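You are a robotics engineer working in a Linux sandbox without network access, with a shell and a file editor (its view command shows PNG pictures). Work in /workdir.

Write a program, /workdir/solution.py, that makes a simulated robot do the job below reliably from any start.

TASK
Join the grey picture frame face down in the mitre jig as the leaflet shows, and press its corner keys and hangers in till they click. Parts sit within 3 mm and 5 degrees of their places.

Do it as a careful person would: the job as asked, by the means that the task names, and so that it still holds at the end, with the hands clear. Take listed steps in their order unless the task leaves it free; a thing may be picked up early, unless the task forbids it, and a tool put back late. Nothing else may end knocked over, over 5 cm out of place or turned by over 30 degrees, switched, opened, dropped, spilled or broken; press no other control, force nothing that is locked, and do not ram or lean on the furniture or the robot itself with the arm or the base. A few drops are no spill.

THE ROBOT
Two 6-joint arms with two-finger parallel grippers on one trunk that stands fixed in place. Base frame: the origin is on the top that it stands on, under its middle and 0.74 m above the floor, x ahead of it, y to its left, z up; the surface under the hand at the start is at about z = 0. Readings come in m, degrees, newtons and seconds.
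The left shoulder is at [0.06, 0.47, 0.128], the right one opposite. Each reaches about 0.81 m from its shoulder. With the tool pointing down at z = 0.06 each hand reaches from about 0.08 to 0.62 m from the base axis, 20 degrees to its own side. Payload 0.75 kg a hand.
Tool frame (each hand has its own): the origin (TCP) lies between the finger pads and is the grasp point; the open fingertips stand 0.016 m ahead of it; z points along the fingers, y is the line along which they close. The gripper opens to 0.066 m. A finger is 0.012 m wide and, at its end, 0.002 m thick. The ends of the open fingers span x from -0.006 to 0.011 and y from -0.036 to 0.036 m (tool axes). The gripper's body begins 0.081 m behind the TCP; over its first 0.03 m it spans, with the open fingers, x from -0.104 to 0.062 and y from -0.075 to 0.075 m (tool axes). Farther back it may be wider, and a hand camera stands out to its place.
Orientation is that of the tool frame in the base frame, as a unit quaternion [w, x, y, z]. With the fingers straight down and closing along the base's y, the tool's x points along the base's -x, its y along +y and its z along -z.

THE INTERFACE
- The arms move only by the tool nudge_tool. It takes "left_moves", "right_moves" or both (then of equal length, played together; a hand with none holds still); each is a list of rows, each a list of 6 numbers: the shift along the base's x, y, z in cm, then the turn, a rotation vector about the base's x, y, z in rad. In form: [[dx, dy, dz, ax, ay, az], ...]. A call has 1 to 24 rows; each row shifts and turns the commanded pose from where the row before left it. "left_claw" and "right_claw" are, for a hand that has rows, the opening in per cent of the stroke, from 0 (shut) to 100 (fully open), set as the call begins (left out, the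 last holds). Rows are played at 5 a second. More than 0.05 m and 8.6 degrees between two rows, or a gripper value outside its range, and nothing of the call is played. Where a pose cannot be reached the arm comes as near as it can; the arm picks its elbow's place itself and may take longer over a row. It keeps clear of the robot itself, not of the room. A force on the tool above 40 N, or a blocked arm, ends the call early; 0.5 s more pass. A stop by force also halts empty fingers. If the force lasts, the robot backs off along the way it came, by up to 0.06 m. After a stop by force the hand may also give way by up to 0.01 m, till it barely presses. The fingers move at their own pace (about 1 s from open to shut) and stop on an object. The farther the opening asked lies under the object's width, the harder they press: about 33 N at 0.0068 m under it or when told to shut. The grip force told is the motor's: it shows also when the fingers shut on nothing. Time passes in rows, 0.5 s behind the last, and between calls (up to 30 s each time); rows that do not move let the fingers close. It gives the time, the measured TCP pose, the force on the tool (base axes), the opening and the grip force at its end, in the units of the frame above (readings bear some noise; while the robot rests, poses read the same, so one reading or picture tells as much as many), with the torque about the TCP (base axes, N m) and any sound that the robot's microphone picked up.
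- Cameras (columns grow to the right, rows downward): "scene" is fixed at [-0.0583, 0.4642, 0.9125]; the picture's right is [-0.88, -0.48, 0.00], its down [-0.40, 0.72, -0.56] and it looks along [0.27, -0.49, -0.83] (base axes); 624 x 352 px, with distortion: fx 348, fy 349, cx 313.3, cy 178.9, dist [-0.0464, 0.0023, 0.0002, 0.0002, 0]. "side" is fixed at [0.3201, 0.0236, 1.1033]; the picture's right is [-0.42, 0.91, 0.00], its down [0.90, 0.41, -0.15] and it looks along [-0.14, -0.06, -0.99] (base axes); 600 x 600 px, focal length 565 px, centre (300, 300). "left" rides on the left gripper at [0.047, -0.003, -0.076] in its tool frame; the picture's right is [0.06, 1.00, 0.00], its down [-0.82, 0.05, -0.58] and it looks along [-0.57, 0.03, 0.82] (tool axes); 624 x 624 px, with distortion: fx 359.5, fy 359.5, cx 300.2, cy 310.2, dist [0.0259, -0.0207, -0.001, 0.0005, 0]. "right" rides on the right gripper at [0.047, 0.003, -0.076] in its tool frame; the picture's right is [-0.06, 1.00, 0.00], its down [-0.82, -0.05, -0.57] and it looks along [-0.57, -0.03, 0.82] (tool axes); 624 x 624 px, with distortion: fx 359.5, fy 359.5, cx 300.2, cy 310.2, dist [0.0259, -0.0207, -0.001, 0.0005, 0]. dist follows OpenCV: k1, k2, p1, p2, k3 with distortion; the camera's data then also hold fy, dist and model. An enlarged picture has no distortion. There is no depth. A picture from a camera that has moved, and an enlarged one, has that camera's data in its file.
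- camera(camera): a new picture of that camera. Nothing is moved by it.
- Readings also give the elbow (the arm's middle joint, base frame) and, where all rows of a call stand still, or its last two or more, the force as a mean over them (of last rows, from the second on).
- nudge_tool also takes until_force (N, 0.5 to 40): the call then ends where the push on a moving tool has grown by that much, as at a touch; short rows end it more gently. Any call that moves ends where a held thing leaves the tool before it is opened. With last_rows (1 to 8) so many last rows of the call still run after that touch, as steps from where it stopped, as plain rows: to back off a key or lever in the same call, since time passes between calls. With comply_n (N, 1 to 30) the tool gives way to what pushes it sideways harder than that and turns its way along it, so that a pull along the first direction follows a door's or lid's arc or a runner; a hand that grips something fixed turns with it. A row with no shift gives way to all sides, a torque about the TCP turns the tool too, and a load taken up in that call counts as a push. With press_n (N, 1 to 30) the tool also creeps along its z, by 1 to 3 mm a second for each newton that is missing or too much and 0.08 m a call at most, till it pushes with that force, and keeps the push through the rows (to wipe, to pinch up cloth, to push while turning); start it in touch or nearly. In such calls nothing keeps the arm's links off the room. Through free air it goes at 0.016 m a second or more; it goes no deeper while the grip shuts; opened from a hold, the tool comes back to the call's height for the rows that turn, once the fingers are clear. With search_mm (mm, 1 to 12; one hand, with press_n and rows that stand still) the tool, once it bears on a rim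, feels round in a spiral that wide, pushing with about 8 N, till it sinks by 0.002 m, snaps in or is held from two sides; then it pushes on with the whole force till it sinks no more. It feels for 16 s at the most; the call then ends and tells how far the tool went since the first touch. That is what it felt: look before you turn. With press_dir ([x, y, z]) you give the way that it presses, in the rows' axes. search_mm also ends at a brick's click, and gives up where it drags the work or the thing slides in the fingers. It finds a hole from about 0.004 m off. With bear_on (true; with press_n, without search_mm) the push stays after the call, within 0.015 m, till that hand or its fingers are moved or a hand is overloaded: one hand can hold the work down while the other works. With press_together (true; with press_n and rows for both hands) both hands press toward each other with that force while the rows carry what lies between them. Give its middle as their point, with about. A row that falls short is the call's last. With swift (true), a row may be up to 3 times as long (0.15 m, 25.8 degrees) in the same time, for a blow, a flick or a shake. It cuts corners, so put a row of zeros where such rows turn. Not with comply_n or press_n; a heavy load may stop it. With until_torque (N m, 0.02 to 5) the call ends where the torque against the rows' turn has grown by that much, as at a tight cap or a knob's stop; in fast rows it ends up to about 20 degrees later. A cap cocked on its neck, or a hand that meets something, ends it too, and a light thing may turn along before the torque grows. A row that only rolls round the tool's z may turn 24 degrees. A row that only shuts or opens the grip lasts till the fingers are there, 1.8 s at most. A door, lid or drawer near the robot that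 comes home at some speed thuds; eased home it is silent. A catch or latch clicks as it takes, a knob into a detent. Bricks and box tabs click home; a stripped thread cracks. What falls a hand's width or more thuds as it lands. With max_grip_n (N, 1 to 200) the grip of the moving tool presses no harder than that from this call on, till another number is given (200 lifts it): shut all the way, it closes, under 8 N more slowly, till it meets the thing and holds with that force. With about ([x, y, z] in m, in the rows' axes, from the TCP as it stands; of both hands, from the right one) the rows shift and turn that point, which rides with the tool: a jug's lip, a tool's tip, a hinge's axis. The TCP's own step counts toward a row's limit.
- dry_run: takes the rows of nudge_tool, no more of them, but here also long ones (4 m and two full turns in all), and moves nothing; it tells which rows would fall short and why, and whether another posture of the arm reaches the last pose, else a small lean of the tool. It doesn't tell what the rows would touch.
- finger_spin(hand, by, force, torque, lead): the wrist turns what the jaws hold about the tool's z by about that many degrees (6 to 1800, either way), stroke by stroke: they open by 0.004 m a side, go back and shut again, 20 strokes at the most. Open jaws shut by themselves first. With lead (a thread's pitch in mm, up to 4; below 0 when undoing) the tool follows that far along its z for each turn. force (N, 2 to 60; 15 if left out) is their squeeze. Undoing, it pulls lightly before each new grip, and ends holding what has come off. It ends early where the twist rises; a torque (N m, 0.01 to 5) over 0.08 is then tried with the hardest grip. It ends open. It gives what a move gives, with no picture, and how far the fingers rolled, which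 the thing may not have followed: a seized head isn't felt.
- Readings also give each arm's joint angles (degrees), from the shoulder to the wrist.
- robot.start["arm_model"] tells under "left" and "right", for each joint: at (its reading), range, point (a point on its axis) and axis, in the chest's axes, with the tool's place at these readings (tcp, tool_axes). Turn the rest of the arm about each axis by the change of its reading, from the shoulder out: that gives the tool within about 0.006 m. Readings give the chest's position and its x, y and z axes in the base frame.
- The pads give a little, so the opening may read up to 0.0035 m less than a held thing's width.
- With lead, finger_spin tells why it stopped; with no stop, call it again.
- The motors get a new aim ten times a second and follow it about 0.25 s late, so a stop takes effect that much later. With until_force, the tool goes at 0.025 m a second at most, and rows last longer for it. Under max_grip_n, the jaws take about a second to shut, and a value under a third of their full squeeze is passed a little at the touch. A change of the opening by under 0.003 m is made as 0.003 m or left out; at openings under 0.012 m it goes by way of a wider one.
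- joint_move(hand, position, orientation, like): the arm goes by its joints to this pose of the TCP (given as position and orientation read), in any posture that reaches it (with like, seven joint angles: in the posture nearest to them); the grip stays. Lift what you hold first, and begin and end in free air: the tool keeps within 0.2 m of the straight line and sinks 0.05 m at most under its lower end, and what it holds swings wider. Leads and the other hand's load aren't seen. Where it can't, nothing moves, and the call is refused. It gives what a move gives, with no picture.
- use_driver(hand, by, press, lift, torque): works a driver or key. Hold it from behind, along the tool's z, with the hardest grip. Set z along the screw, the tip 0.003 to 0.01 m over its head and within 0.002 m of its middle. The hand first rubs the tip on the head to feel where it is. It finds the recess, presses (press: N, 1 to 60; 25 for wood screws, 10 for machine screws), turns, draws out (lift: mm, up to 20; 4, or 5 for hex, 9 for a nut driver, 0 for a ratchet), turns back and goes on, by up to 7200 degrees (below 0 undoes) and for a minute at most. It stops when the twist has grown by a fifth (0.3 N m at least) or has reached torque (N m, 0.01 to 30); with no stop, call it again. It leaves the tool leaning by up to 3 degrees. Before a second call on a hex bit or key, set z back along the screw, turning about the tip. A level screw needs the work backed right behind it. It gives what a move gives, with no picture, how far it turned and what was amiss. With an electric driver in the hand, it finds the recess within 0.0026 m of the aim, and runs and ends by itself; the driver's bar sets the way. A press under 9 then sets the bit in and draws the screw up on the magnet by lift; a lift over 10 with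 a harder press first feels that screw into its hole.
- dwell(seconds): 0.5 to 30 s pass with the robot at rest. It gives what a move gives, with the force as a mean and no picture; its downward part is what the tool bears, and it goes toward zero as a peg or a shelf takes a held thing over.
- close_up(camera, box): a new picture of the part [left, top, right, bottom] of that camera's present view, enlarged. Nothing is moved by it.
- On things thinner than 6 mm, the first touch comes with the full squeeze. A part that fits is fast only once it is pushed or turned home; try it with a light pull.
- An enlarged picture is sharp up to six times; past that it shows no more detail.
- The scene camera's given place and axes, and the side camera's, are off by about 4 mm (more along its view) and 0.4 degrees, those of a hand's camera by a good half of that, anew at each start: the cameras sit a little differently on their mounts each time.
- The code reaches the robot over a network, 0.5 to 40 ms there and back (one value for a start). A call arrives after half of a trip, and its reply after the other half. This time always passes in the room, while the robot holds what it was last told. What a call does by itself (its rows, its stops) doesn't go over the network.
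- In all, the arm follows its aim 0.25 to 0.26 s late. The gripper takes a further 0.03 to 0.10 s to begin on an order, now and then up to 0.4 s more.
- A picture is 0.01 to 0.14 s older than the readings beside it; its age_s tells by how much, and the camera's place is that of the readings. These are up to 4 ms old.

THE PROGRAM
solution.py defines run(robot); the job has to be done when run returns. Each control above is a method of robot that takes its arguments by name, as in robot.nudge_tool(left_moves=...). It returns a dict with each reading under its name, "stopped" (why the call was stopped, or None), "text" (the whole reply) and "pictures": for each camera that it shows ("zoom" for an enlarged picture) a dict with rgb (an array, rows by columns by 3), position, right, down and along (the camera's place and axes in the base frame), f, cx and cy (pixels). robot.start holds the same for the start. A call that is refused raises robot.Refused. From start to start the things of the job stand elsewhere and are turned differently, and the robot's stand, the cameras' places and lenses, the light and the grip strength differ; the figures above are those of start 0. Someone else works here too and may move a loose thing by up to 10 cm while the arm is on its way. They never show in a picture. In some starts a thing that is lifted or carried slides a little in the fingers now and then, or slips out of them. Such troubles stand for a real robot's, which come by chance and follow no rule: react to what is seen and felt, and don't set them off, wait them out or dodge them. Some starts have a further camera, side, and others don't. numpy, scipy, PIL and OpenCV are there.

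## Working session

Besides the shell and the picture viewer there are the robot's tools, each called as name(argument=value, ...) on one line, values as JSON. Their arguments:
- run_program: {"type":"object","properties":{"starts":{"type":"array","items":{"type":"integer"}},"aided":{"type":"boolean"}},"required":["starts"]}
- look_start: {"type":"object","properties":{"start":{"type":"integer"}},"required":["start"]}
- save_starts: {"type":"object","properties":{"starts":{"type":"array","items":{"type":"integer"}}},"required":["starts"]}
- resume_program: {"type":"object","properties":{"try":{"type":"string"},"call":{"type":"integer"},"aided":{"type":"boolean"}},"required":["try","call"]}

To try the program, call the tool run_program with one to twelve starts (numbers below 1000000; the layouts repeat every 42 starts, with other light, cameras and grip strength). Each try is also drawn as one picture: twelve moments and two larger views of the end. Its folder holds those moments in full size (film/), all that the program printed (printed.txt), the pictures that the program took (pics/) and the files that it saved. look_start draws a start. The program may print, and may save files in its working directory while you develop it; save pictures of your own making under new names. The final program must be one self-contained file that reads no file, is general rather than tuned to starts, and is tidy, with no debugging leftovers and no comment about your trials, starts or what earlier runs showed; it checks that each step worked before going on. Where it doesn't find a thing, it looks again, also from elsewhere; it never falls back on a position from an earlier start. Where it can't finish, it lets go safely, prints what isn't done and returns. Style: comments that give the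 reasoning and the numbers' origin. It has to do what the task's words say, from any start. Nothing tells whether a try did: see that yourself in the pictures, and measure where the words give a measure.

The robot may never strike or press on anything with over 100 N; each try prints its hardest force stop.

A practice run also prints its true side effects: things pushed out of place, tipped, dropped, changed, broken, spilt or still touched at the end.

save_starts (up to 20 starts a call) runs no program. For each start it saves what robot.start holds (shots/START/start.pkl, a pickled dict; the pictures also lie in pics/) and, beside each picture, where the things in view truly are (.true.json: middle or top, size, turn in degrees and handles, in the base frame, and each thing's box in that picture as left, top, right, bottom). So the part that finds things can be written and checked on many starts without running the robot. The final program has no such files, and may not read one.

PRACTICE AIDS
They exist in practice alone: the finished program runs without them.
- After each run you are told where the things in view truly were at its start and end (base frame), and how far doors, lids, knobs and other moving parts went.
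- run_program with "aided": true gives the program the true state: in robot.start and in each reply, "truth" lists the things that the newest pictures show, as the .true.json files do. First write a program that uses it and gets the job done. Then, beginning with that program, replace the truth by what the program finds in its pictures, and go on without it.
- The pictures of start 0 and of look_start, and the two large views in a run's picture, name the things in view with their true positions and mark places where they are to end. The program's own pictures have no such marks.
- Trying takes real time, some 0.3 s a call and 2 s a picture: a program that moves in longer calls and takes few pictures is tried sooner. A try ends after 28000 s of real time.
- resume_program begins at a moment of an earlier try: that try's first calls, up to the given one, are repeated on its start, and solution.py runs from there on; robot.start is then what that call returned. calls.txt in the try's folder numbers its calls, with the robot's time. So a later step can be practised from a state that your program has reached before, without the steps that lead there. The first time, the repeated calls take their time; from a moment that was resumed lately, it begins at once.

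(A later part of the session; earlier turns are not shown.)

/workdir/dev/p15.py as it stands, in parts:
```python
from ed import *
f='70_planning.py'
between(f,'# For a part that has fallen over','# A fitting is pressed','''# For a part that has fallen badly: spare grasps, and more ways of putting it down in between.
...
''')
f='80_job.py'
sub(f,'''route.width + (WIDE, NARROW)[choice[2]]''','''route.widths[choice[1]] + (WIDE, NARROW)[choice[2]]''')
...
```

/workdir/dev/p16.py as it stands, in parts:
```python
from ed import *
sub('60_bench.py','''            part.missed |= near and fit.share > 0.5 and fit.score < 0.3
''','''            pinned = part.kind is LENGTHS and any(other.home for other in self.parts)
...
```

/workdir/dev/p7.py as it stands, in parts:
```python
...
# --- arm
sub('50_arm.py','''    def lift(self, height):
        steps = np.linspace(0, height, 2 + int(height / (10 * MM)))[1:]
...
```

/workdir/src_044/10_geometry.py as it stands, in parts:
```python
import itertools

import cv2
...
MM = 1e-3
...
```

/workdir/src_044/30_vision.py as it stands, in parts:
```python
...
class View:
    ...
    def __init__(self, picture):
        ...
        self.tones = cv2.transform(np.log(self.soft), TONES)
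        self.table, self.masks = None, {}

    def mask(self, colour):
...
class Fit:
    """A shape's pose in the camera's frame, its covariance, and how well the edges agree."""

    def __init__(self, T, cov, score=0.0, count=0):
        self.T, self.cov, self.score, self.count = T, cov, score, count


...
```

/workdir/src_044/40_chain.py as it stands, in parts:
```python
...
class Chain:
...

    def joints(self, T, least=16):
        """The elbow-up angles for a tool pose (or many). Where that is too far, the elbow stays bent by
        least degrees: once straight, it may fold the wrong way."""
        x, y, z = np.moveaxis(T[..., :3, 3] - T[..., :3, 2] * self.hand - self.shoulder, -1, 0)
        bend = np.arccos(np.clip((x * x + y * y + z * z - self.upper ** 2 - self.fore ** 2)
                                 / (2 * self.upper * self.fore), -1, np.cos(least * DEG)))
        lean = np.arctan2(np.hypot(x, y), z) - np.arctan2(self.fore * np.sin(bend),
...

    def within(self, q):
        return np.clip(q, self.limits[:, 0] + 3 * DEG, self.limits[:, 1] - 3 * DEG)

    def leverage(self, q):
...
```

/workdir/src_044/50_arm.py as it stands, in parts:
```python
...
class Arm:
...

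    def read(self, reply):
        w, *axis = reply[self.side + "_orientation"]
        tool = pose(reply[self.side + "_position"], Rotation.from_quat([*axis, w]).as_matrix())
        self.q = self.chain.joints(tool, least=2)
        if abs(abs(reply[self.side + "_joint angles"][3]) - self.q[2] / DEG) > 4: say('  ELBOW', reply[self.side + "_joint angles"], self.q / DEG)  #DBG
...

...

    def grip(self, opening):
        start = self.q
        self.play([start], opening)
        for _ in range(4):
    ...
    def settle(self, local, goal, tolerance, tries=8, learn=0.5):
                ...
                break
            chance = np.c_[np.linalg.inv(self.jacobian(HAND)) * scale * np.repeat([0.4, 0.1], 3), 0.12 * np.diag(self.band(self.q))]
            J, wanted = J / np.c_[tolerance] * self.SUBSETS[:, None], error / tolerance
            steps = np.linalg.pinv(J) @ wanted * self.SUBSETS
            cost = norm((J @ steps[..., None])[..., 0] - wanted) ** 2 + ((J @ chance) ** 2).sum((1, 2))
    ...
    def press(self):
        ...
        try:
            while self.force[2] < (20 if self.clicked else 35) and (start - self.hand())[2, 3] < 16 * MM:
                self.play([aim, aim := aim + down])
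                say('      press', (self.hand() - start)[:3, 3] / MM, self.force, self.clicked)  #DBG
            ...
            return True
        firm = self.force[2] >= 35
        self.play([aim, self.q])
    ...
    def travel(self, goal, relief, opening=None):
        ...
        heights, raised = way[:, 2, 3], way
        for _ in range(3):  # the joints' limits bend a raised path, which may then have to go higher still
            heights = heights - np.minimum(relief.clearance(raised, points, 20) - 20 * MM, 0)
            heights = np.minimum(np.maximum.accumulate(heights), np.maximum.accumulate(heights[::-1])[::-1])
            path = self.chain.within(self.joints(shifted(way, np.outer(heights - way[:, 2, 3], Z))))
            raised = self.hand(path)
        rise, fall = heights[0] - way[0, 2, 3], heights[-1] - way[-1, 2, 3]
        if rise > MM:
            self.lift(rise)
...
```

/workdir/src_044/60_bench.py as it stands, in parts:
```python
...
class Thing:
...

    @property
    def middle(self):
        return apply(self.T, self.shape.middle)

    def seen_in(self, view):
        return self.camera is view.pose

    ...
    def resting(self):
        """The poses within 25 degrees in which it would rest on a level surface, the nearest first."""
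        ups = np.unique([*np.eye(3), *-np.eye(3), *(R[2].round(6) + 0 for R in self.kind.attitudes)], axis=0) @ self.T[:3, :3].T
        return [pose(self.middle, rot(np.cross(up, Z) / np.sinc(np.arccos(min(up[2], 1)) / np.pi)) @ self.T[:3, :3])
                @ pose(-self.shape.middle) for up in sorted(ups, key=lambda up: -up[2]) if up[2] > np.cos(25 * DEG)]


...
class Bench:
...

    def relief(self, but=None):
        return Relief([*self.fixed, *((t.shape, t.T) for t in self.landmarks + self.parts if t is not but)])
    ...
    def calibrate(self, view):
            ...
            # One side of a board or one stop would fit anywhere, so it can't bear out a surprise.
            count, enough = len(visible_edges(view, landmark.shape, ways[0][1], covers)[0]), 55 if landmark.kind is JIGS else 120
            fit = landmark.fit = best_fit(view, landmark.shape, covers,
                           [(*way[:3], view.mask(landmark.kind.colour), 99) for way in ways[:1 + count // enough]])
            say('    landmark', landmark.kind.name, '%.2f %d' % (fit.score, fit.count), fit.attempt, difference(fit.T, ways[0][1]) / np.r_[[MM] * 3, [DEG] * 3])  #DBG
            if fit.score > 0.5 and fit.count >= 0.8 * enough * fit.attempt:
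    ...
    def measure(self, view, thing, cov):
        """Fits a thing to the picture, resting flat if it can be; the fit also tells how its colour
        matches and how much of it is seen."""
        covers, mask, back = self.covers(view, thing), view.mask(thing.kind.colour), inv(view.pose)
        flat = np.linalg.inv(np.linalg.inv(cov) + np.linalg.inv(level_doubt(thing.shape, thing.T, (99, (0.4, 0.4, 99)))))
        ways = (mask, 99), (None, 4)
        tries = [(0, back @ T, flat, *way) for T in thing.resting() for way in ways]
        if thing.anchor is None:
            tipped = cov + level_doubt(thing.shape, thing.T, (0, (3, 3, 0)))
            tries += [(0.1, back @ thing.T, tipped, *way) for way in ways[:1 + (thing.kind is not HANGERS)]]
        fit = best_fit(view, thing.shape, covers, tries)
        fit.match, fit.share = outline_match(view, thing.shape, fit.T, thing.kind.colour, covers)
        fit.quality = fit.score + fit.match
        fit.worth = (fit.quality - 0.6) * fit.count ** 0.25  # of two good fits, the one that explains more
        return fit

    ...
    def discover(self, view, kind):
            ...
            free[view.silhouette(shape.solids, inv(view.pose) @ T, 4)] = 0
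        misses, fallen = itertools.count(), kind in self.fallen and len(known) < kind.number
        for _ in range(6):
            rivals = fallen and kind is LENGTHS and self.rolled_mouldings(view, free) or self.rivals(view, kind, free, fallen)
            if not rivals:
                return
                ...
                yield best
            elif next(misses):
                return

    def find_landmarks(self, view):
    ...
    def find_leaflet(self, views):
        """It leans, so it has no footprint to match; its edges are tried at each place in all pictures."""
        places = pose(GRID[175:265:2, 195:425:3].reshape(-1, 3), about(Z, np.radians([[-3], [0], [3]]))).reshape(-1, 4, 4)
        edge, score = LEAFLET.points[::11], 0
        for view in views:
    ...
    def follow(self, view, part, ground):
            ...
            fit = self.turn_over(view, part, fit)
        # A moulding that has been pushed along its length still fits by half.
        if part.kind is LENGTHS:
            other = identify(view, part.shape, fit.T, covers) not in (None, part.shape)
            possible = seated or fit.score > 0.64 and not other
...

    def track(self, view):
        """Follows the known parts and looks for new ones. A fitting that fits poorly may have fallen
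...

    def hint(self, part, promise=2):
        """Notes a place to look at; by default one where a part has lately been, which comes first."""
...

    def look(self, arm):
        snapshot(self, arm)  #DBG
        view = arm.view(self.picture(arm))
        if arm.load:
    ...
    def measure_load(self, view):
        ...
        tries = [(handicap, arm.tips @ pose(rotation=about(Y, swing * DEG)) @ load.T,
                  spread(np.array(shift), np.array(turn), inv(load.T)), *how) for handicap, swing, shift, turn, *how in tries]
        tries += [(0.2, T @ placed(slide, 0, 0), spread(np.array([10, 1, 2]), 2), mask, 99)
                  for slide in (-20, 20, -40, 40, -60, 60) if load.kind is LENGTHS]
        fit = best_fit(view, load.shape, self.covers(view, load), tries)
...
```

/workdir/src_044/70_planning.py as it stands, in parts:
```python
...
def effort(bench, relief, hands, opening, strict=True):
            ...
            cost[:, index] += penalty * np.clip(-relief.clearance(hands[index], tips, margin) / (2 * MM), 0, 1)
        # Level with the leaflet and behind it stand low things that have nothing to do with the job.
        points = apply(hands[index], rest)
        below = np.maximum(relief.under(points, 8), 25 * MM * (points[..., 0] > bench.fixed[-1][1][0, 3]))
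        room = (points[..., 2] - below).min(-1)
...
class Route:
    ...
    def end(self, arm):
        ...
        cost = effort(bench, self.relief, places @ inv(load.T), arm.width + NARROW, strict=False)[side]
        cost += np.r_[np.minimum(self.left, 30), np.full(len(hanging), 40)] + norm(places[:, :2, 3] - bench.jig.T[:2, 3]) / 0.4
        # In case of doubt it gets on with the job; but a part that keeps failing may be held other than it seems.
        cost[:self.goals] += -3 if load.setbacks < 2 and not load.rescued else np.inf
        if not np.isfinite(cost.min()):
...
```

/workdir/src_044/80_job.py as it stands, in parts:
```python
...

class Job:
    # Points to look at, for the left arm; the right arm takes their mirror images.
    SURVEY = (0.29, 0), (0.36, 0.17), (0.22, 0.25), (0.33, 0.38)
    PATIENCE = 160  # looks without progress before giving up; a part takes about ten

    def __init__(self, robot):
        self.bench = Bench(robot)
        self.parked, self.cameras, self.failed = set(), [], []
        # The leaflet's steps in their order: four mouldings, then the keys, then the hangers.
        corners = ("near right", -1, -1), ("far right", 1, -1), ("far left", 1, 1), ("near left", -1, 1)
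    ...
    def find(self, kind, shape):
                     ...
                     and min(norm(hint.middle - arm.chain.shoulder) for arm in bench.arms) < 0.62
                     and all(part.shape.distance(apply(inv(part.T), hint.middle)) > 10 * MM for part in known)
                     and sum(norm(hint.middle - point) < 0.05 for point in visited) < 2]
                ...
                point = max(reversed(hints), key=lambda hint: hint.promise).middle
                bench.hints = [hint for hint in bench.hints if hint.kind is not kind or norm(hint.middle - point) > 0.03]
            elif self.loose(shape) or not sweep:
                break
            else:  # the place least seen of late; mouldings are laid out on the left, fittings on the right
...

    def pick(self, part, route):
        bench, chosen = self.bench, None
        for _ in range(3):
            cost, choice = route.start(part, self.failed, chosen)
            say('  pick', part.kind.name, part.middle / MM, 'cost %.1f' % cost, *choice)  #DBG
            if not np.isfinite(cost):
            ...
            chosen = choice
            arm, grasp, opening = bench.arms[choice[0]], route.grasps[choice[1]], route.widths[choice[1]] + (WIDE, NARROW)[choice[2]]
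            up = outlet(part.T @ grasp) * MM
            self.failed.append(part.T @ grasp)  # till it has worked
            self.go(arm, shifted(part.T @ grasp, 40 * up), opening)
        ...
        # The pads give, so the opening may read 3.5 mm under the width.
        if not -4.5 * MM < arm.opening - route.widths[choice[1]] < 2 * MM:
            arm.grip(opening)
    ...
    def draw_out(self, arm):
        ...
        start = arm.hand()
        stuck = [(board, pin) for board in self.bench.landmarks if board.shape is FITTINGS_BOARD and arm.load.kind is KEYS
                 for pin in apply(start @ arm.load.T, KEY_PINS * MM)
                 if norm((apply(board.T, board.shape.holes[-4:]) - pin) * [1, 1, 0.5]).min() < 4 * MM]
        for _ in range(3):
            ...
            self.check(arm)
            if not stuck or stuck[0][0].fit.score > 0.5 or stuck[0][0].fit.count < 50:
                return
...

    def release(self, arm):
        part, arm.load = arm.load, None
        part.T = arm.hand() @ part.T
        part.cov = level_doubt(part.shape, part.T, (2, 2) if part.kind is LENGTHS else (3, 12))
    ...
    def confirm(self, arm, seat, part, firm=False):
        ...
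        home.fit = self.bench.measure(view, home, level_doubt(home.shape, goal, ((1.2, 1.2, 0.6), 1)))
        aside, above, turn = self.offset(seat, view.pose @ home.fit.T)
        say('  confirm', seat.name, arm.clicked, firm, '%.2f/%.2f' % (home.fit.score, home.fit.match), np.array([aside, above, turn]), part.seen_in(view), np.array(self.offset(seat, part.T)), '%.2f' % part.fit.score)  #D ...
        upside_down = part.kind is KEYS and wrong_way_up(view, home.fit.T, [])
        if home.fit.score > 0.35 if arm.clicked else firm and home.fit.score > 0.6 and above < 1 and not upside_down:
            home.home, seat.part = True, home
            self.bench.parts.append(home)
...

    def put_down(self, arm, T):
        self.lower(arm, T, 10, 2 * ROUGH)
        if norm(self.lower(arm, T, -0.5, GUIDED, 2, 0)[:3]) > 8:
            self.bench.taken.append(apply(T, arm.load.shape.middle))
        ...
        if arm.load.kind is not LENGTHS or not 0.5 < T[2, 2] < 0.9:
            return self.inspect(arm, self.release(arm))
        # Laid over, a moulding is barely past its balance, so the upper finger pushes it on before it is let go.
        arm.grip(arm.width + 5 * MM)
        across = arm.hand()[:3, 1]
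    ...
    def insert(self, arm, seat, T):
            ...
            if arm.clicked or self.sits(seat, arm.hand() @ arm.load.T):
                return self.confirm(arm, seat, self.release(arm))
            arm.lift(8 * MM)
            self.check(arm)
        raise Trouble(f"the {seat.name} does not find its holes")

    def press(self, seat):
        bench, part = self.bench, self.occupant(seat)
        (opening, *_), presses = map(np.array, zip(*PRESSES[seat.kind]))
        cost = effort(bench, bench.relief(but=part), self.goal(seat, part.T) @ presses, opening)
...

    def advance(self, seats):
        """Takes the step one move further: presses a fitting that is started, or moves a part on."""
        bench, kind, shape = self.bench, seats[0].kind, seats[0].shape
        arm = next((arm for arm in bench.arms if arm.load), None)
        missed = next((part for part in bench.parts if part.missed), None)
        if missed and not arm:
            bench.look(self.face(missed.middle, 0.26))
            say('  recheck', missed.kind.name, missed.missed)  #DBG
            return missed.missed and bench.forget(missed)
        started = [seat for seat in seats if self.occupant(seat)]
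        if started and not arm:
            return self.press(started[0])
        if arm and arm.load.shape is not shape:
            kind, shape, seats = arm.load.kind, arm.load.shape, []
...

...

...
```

```bash
cd /workdir/dev; cat > p17.py <<'E'
from ed import *
f='10_geometry.py'
sub(f,'import itertools\n','''"""Joins the picture frame in the mitre jig and presses in its four corner keys and two hangers.

The arms truly lie millimetres and degrees from their readings, while a pin has under a millimetre of play.
So everything is measured in the hands' cameras, by fitting models of the things to the pictures' edges: the
jig and the two boards correct the arms, and a held part is seen in the same picture as the place it goes to.

The job is a loop. It takes the leaflet's first open step one move further (pick and place, or press), checks
the move by eye, by the jaws' opening and by the click, and after any setback goes on from what it then sees.
"""

import itertools
''')
f='30_vision.py'
sub(f,'''        self.table, self.masks = None, {}
''','''        self.arm = self.q = None  # the arm that took it, and its joint readings then
        self.table, self.masks = None, {}  # the table top's tones, and the colours' masks so far
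''')
sub(f,'''    """A shape's pose in the camera's frame, its covariance, and how well the edges agree."""

    def __init__(self, T, cov, score=0.0, count=0):
        self.T, self.cov, self.score, self.count = T, cov, score, count
''','''    """A shape's pose in the camera's frame, its covariance, and how well it agrees with the picture.

    A true fit scores 0.65 to 0.95, and one that has only some of its edges right about 0.5 or less."""

    def __init__(self, T, cov, score=0.0, count=0):
        self.T, self.cov = T, cov
        self.score, self.count = score, count  # the share of the edge points that lie on an edge; their number
        self.match = self.share = 0.0  # how well the colour ends at the outline; the share of that in sight
        self.attempt = 0  # from which of several beginnings it came

    @property
    def quality(self):
        return self.score + self.match

    @property
    def worth(self):
        """Of two good fits, this is greater for the one that explains more."""
        return (self.quality - 0.6) * self.count ** 0.25
''')
f='40_chain.py'
sub(f,'''    def joints(self, T, least=16):
        """The elbow-up angles for a tool pose (or many). Where that is too far, the elbow stays bent by
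        least degrees: once straight, it may fold the wrong way."""''','''    def joints(self, T, least_bend=16 * DEG):
        """The elbow-up angles for a tool pose (or many). Where that is too far, the elbow still keeps its
        least bend: once straight, it may fold the wrong way."""''')
sub(f,'np.cos(least * DEG)','np.cos(least_bend)')
sub(f,'''    def within(self, q):
''','''    def within(self, q):
        """The nearest angles that leave room for the joints' offsets and dead bands."""
''')
f='50_arm.py'
sub(f,'least=2)','least_bend=2 * DEG)')
sub(f,'''    def read(self, reply):
''','''    def read(self, reply):
        """The joint angles are worked out from the tool's pose, which is given more finely than they are."""
''')
sub(f,'''    def grip(self, opening):
''','''    def grip(self, opening):
        """Sets the jaws, and waits till they have come to rest."""
''')
sub(f,'''            chance = np.c_[np.linalg.inv(self.jacobian(HAND)) * scale * np.repeat([0.4, 0.1], 3), 0.12 * np.diag(self.band(self.q))]
''','''            chance = np.c_[np.linalg.inv(self.jacobian(HAND)) * scale * np.repeat([0.4, 0.1], 3),
                           0.12 * np.diag(self.band(self.q))]
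''')
between(f,'        try:\n            while self.force[2]','        firm = self.force','''        try:
            for _ in range(20):
                if self.force[2] >= (20 if self.clicked else 35) or (start - self.hand())[2, 3] > 16 * MM:
                    break
                self.play([aim, aim + down])
                aim = aim + down
                say('      press', (self.hand() - start)[:3, 3] / MM, self.force, self.clicked)  #DBG
        except Trouble:  # the robot's own stop at 40 N has ended the push
            return True
''')
f='60_bench.py'
sub(f,'''        ups = np.unique([*np.eye(3), *-np.eye(3), *(R[2].round(6) + 0 for R in self.kind.attitudes)], axis=0) @ self.T[:3, :3].T
        return [pose(self.middle, rot(np.cross(up, Z) / np.sinc(np.arccos(min(up[2], 1)) / np.pi)) @ self.T[:3, :3])
                @ pose(-self.shape.middle) for up in sorted(ups, key=lambda up: -up[2]) if up[2] > np.cos(25 * DEG)]
''','''        R = self.T[:3, :3]
        ups = np.unique([*np.eye(3), *-np.eye(3), *(A[2].round(6) + 0 for A in self.kind.attitudes)], axis=0) @ R.T
        turns = [np.cross(up, Z) / np.sinc(np.arccos(min(up[2], 1)) / np.pi)
                 for up in sorted(ups, key=lambda up: -up[2]) if up[2] > np.cos(25 * DEG)]
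        return [pose(self.middle, rot(turn) @ R) @ pose(-self.shape.middle) for turn in turns]

    def lies_at(self, point):
        return self.shape.distance(apply(inv(self.T), point)) < 10 * MM
''')
between(f,'            count, enough = len(','            say(\'    landmark','''            enough = 55 if landmark.kind is JIGS else 120
            count = len(visible_edges(view, landmark.shape, ways[0][1], covers)[0])
            tries = [(*way[:3], view.mask(landmark.kind.colour), 99) for way in ways[:1 + count // enough]]
            fit = landmark.fit = best_fit(view, landmark.shape, covers, tries)
''')
sub(f,'''        """Fits a thing to the picture, resting flat if it can be; the fit also tells how its colour
        matches and how much of it is seen."""''','''        """Fits a thing to the picture, resting flat if it can be."""''')
sub(f,'''        flat = np.linalg.inv(np.linalg.inv(cov) + np.linalg.inv(level_doubt(thing.shape, thing.T, (99, (0.4, 0.4, 99)))))
        ways = (mask, 99), (None, 4)
''','''        level = level_doubt(thing.shape, thing.T, (99, (0.4, 0.4, 99)))
        flat = np.linalg.inv(np.linalg.inv(cov) + np.linalg.inv(level))
        ways = (mask, 99), (None, 4)  # from afar by its colour, and from close by on plain edges
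''')
sub(f,'''            tipped = cov + level_doubt(thing.shape, thing.T, (0, (3, 3, 0)))
''','''            # The highlights on brass are edges too, and would draw a hanger that is free to tip askew.
            tipped = cov + level_doubt(thing.shape, thing.T, (0, (3, 3, 0)))
''')
sub(f,'''        fit.quality = fit.score + fit.match
        fit.worth = (fit.quality - 0.6) * fit.count ** 0.25  # of two good fits, the one that explains more
''','')
sub(f,'''        misses, fallen = itertools.count(), kind''','''        misses, fallen = 0, kind''')
sub(f,'''            rivals = fallen and kind is LENGTHS and self.rolled_mouldings(view, free) or self.rivals(view, kind, free, fallen)
''','''            rivals = self.rolled_mouldings(view, free) if fallen and kind is LENGTHS else []
            rivals = rivals or self.rivals(view, kind, free, fallen)
''')
sub(f,'''            elif next(misses):
                return
''','''            elif (misses := misses + 1) == 2:
                return
''')
sub(f,'''        places = pose(GRID[175:265:2, 195:425:3].reshape(-1, 3), about(Z, np.radians([[-3], [0], [3]]))).reshape(-1, 4, 4)
''','''        feet = GRID[175:265:2, 195:425:3].reshape(-1, 3)  # the strip of table behind the jig
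        places = pose(feet, about(Z, np.radians([[-3], [0], [3]]))).reshape(-1, 4, 4)
''')
sub(f,'''    def relief(self, but=None):''','''    @property
    def back(self):
        """The x of the leaflet's foot. From there on stand things that have nothing to do with the job."""
        return self.fixed[-1][1][0, 3]

    def relief(self, but=None):''')
between(f,'    def track(self, view):','    def hint(self','''    def search(self, view, kind, ground):
        """Takes in the parts of a kind that are new in the picture, as hints if they aren't plain to see.

        A fitting that fits poorly may have fallen over, so it is searched for anew as well."""
        poor = [part for part in self.parts if part.kind is kind is not LENGTHS and part.seen_in(view)
                and part.anchor is None and part.fit.quality < 1.3 and part.fit.share > 0.6]
        self.parts = [part for part in self.parts if part not in poor]
        for part in self.discover(view, kind):
            fit = part.fit
            shape = identify(view, part.shape, fit.T, self.covers(view)) if kind is LENGTHS else part.shape
            sure = (shape and fit.score > 0.55 and fit.share > 0.7 and not part.tiny(view)
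                    and (fit.match > 0.45 or kind is LENGTHS and fit.score > 0.7)
                    and (kind is LENGTHS or self.put_on(ground, view, part, fit)))
            part.T, part.cov = view.pose @ fit.T, fit.cov
            old = next((old for old in poor if norm(old.middle - part.middle) < old.shape.radius), None)
            if old:
                if sure and fit.quality > old.fit.quality + 0.1:
                    say('  REFOUND', kind.name, difference(part.T, old.T) / np.r_[[MM] * 3, [DEG] * 3], '%.2f %.2f' % (old.fit.quality, fit.quality))  #DBG
                    old.T, old.cov, old.fit = part.T, part.cov, fit
            elif sure:  # there is only one of each moulding
                part.shape = shape
                self.parts = [other for other in self.parts if kind is not LENGTHS or other.shape is not shape] + [part]
            else:
                self.hint(part, fit.quality - (part.middle[0] > self.back))
        self.parts += poor

    def track(self, view):
        """Follows the known parts, looks for new ones, and drops the hints that these explain."""
        ground = Relief([(thing.shape, thing.T) for thing in self.landmarks + self.parts
                         if thing.kind not in (KEYS, HANGERS) or thing.home])
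        for part in list(self.parts):
            self.follow(view, part, ground)
        for kind in () if view.arm.load else (LENGTHS, KEYS, HANGERS):
            self.search(view, kind, ground)
        seen = [part for part in self.parts if part.seen_in(view)]
        self.hints = [hint for hint in self.hints
                      if not any(part.kind is hint.kind and part.lies_at(hint.middle) for part in seen)]

''')
sub(f,'''                  spread(np.array(shift), np.array(turn), inv(load.T)), *how) for handicap, swing, shift, turn, *how in tries]
''','''                  spread(np.array(shift), np.array(turn), inv(load.T)), *how)
                 for handicap, swing, shift, turn, *how in tries]
''')
sub(f,'''    def look(self, arm):
''','''    def look(self, arm):
        """Takes a picture with the arm's camera, and brings all that it shows up to date."""
''')
sub(f,'''        # A moulding that has been pushed along its length still fits by half.
        if part.kind is LENGTHS:
''','''        if part.kind is LENGTHS:  # one that has been pushed along its length still fits by half
''')
f='70_planning.py'
sub(f,'''        # Level with the leaflet and behind it stand low things that have nothing to do with the job.
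''','''        # The things beside the leaflet aren't measured, but they are under 25 mm high.
''')
sub(f,'bench.fixed[-1][1][0, 3]','bench.back')
sub(f,'''        cost += np.r_[np.minimum(self.left, 30), np.full(len(hanging), 40)] + norm(places[:, :2, 3] - bench.jig.T[:2, 3]) / 0.4
''','''        cost += np.r_[np.minimum(self.left, 30), np.full(len(hanging), 40)]
        cost += norm(places[:, :2, 3] - bench.jig.T[:2, 3]) / 0.4
''')
f='80_job.py'
sub(f,'''class Job:
''','''class Job:
    """The leaflet's steps, and the moves that they are made of."""

''')
sub(f,'''        self.parked, self.cameras, self.failed = set(), [], []
''','''        self.parked = set()  # the arms that stand aside
        self.cameras = []  # the camera poses that have been searched from
        self.failed = []  # the hand poses at which a pick has failed
''')
sub(f,'''and all(part.shape.distance(apply(inv(part.T), hint.middle)) > 10 * MM for part in known)''','''and not any(part.lies_at(hint.middle) for part in known)''')
sub(f,'''                bench.hints = [hint for hint in bench.hints if hint.kind is not kind or norm(hint.middle - point) > 0.03]
''','''                bench.hints = [hint for hint in bench.hints
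                               if hint.kind is not kind or norm(hint.middle - point) > 0.03]
''')
sub(f,'''    def pick(self, part, route):
''','''    def pick(self, part, route):
        """Takes a part, looking at it from 40 and from 18 mm, since it may have been moved meanwhile.

        Gives the arm that holds it, or None if it turns out to sit in its place already."""
''')
sub(f,'''            arm, grasp, opening = bench.arms[choice[0]], route.grasps[choice[1]], route.widths[choice[1]] + (WIDE, NARROW)[choice[2]]
            up = outlet(part.T @ grasp) * MM
''','''            arm, grasp, width = bench.arms[choice[0]], route.grasps[choice[1]], route.widths[choice[1]]
            opening, up = width + (WIDE, NARROW)[choice[2]], outlet(part.T @ grasp) * MM
''')
sub(f,'arm.opening - route.widths[choice[1]] < 2','arm.opening - width < 2')
sub(f,'''        stuck = [(board, pin) for board in self.bench.landmarks if board.shape is FITTINGS_BOARD and arm.load.kind is KEYS
                 for pin in apply(start @ arm.load.T, KEY_PINS * MM)
''','''        pins = apply(start @ arm.load.T, KEY_PINS * MM) if arm.load.kind is KEYS else []
        stuck = [(board, pin) for board in self.bench.landmarks if board.shape is FITTINGS_BOARD for pin in pins
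''')
sub(f,'''            if not stuck or stuck[0][0].fit.score''','''            # The board has stayed down if it still fits where it was.
            if not stuck or stuck[0][0].fit.score''')
sub(f,'''    def release(self, arm):
''','''    def release(self, arm):
        """Lets go of the part, and backs off to where the camera sees it."""
''')
sub(f,'''        aside, above, turn = self.offset(seat, view.pose @ home.fit.T)
''','''        above = self.offset(seat, view.pose @ home.fit.T)[1]
''')
sub(f,'np.array([aside, above, turn]), part.seen_in','np.array(self.offset(seat, view.pose @ home.fit.T)), part.seen_in')
sub(f,'''        if home.fit.score > 0.35 if arm.clicked else firm and home.fit.score > 0.6 and above < 1 and not upside_down:
''','''        flat = home.fit.score > 0.6 and above < 1 and not upside_down
        if (home.fit.score > 0.35) if arm.clicked else (firm and flat):
''')
sub(f,'''    def put_down(self, arm, T):
''','''    def put_down(self, arm, T):
        """Puts the part down at T, to be taken anew."""
''')
sub(f,'''            return self.inspect(arm, self.release(arm))
''','''            self.inspect(arm, self.release(arm))
            return
''')
sub(f,'''                return self.confirm(arm, seat, self.release(arm))
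''','''                self.confirm(arm, seat, self.release(arm))
                return
''')
sub(f,'''    def press(self, seat):
''','''    def press(self, seat):
        """Presses home a fitting that is started in its holes, with a fingertip over each pin."""
''')
between(f,'    def advance(self','        if arm and arm.load.shape is not shape','''    def advance(self, seats):
        """Takes a step one move further: makes sure of a part that was missed in its seat, presses a fitting
        that is started, or moves a part on."""
        bench = self.bench
        arm = next((arm for arm in bench.arms if arm.load), None)
        missed = next((part for part in bench.parts if part.missed), None)
        started = [seat for seat in seats if self.occupant(seat)]
        if arm or not (missed or started):
            self.move(arm, [seat for seat in seats if seat not in started], seats[0].kind, seats[0].shape)
        elif missed:
            bench.look(self.face(missed.middle, 0.26))
            say('  recheck', missed.kind.name, missed.missed)  #DBG
            if missed.missed:
                bench.forget(missed)
        else:
            self.press(started[0])

    def move(self, arm, seats, kind, shape):
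        """Brings the part that arm holds, or else the handiest one, to one of the seats or a stage nearer."""
        bench = self.bench
''')
sub(f,'for seat in seats if seat not in started for place','for seat in seats for place')
sub(f,'''            if not arm:
                return None
''','''            if not arm:
                return
''')
sub(f,'''    def attempt(self, action, *arguments):
''','''    def attempt(self, action, *arguments):
        """Tells whether the action went through."""
''')
sub(f,'''        if not any(self.attempt(self.survey) or not self.attempt(self.recover) for _ in range(2)) or not self.bench.jig:
            return
''','''        for _ in range(3):
            if self.attempt(self.survey):
                break
            self.attempt(self.recover)
        else:
            return
''')
sub(f,'''                limit -= 4
''','''                limit -= 4  # a move may fail without a single look
''')
sub(f,'''            self.attempt(self.park, arm) or self.attempt(self.park, arm)
''','''            if not self.attempt(self.park, arm):
                self.attempt(self.recover)
                self.attempt(self.park, arm)
''')
E
python p17.py; cd ..; python build.py; awk 'length>120{print FNR": "$0}' solution.py; sed -n '/    def move(self, arm, seats/,$p' solution.py
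```

```text
2057 lines
    def move(self, arm, seats, kind, shape):
        """Brings the part that arm holds, or else the handiest one, to one of the seats or a stage nearer."""
        bench = self.bench
        if arm and arm.load.shape is not shape:
            kind, shape, seats = arm.load.kind, arm.load.shape, []
        parts = [] if arm else self.find(kind, shape)
        goals = [(seat, bench.jig.T @ place) for seat in seats for place in seat.places]
        places = [T for _, T in goals]
        route = Route(bench, kind, shape, places, bool(arm) and arm.load.rescued)
        if not arm:
            # The usual ways cost up to 15 or so, even with two new grasps in between.
            if min(route.start(part, self.failed)[0] for part in parts) > 17:
                route = Route(bench, kind, shape, places, rescue=True)
            arm = self.pick(min(parts, key=lambda part: route.start(part, self.failed)[0]), route)
            if not arm:
                return
            route.relief = bench.relief()
        index, T = route.end(arm)
        self.go(arm, shifted(T, (32 if kind is LENGTHS else 24) * MM * Z) @ inv(arm.load.T))
        self.check(arm)
        if index is None:
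            self.put_down(arm, T)
        elif kind is LENGTHS:
            self.lay(arm, *goals[index])
        else:
            self.insert(arm, *goals[index])

    def recover(self):
        """Notes what has slipped in the fingers, and gets the hands up into free air."""
        for arm in self.bench.arms:
            if part := arm.load:
                part.setbacks += 1
                if arm.opening < arm.width - 3 * MM:
                    # It is gone, or hangs some 8 mm lower by a narrower place and has to be taken anew.
                    self.bench.fallen.add(part.kind)
                    arm.width, part.setbacks, part.T = arm.opening, 2, shifted(part.T, 8 * MM * Z)
                if arm.opening < 2 * MM:
                    part.T, arm.load = arm.hand() @ part.T, None
                    part.T[2, 3] = 20 * MM
                    self.bench.hint(part)
            if arm.hand()[2, 3] < 55 * MM:
                arm.lift(25 * MM)

    def attempt(self, action, *arguments):
        """Tells whether the action went through."""
        try:
            action(*arguments)
            return True
        except (Trouble, self.bench.robot.Refused) as trouble:
            print("Setback:", trouble)
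            return False

    def work(self):
        """Goes on for as long as the number of open seats falls every so often."""
        for _ in range(3):
            if self.attempt(self.survey):
                break
            self.attempt(self.recover)
        else:
            return
        fewest, limit = np.inf, np.inf
        while (steps := self.unfinished()) and self.bench.looks <= limit:
            left = sum(1 if self.occupant(seat) else 2 for step in steps for seat in step)
            if left < fewest:
                fewest, limit = left, self.bench.looks + self.PATIENCE
            if not self.attempt(self.advance, steps[0]):
                limit -= 4  # a move may fail without a single look
                self.attempt(self.recover)

    def set_aside(self, arm):
        route = Route(self.bench, arm.load.kind, arm.load.shape, [], arm.load.rescued)
        T = route.end(arm)[1]
        self.go(arm, shifted(T, 32 * MM * Z) @ inv(arm.load.T))
        self.put_down(arm, T)

    def finish(self):
        """Lets go of what is still held, takes the hands clear, and tells what isn't done."""
        for arm in self.bench.arms:
            if arm.load:
                self.attempt(self.set_aside, arm)
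        for arm in self.bench.arms:
            if not self.attempt(self.park, arm):
                self.attempt(self.recover)
                self.attempt(self.park, arm)
        left = [seat.name for step in self.unfinished() for seat in step]
        print("Not done: " + ", ".join(left) if left else "The frame is joined; all keys and hangers are in.")


def run(robot):
    job = Job(robot)
    job.work()
    job.finish()
```

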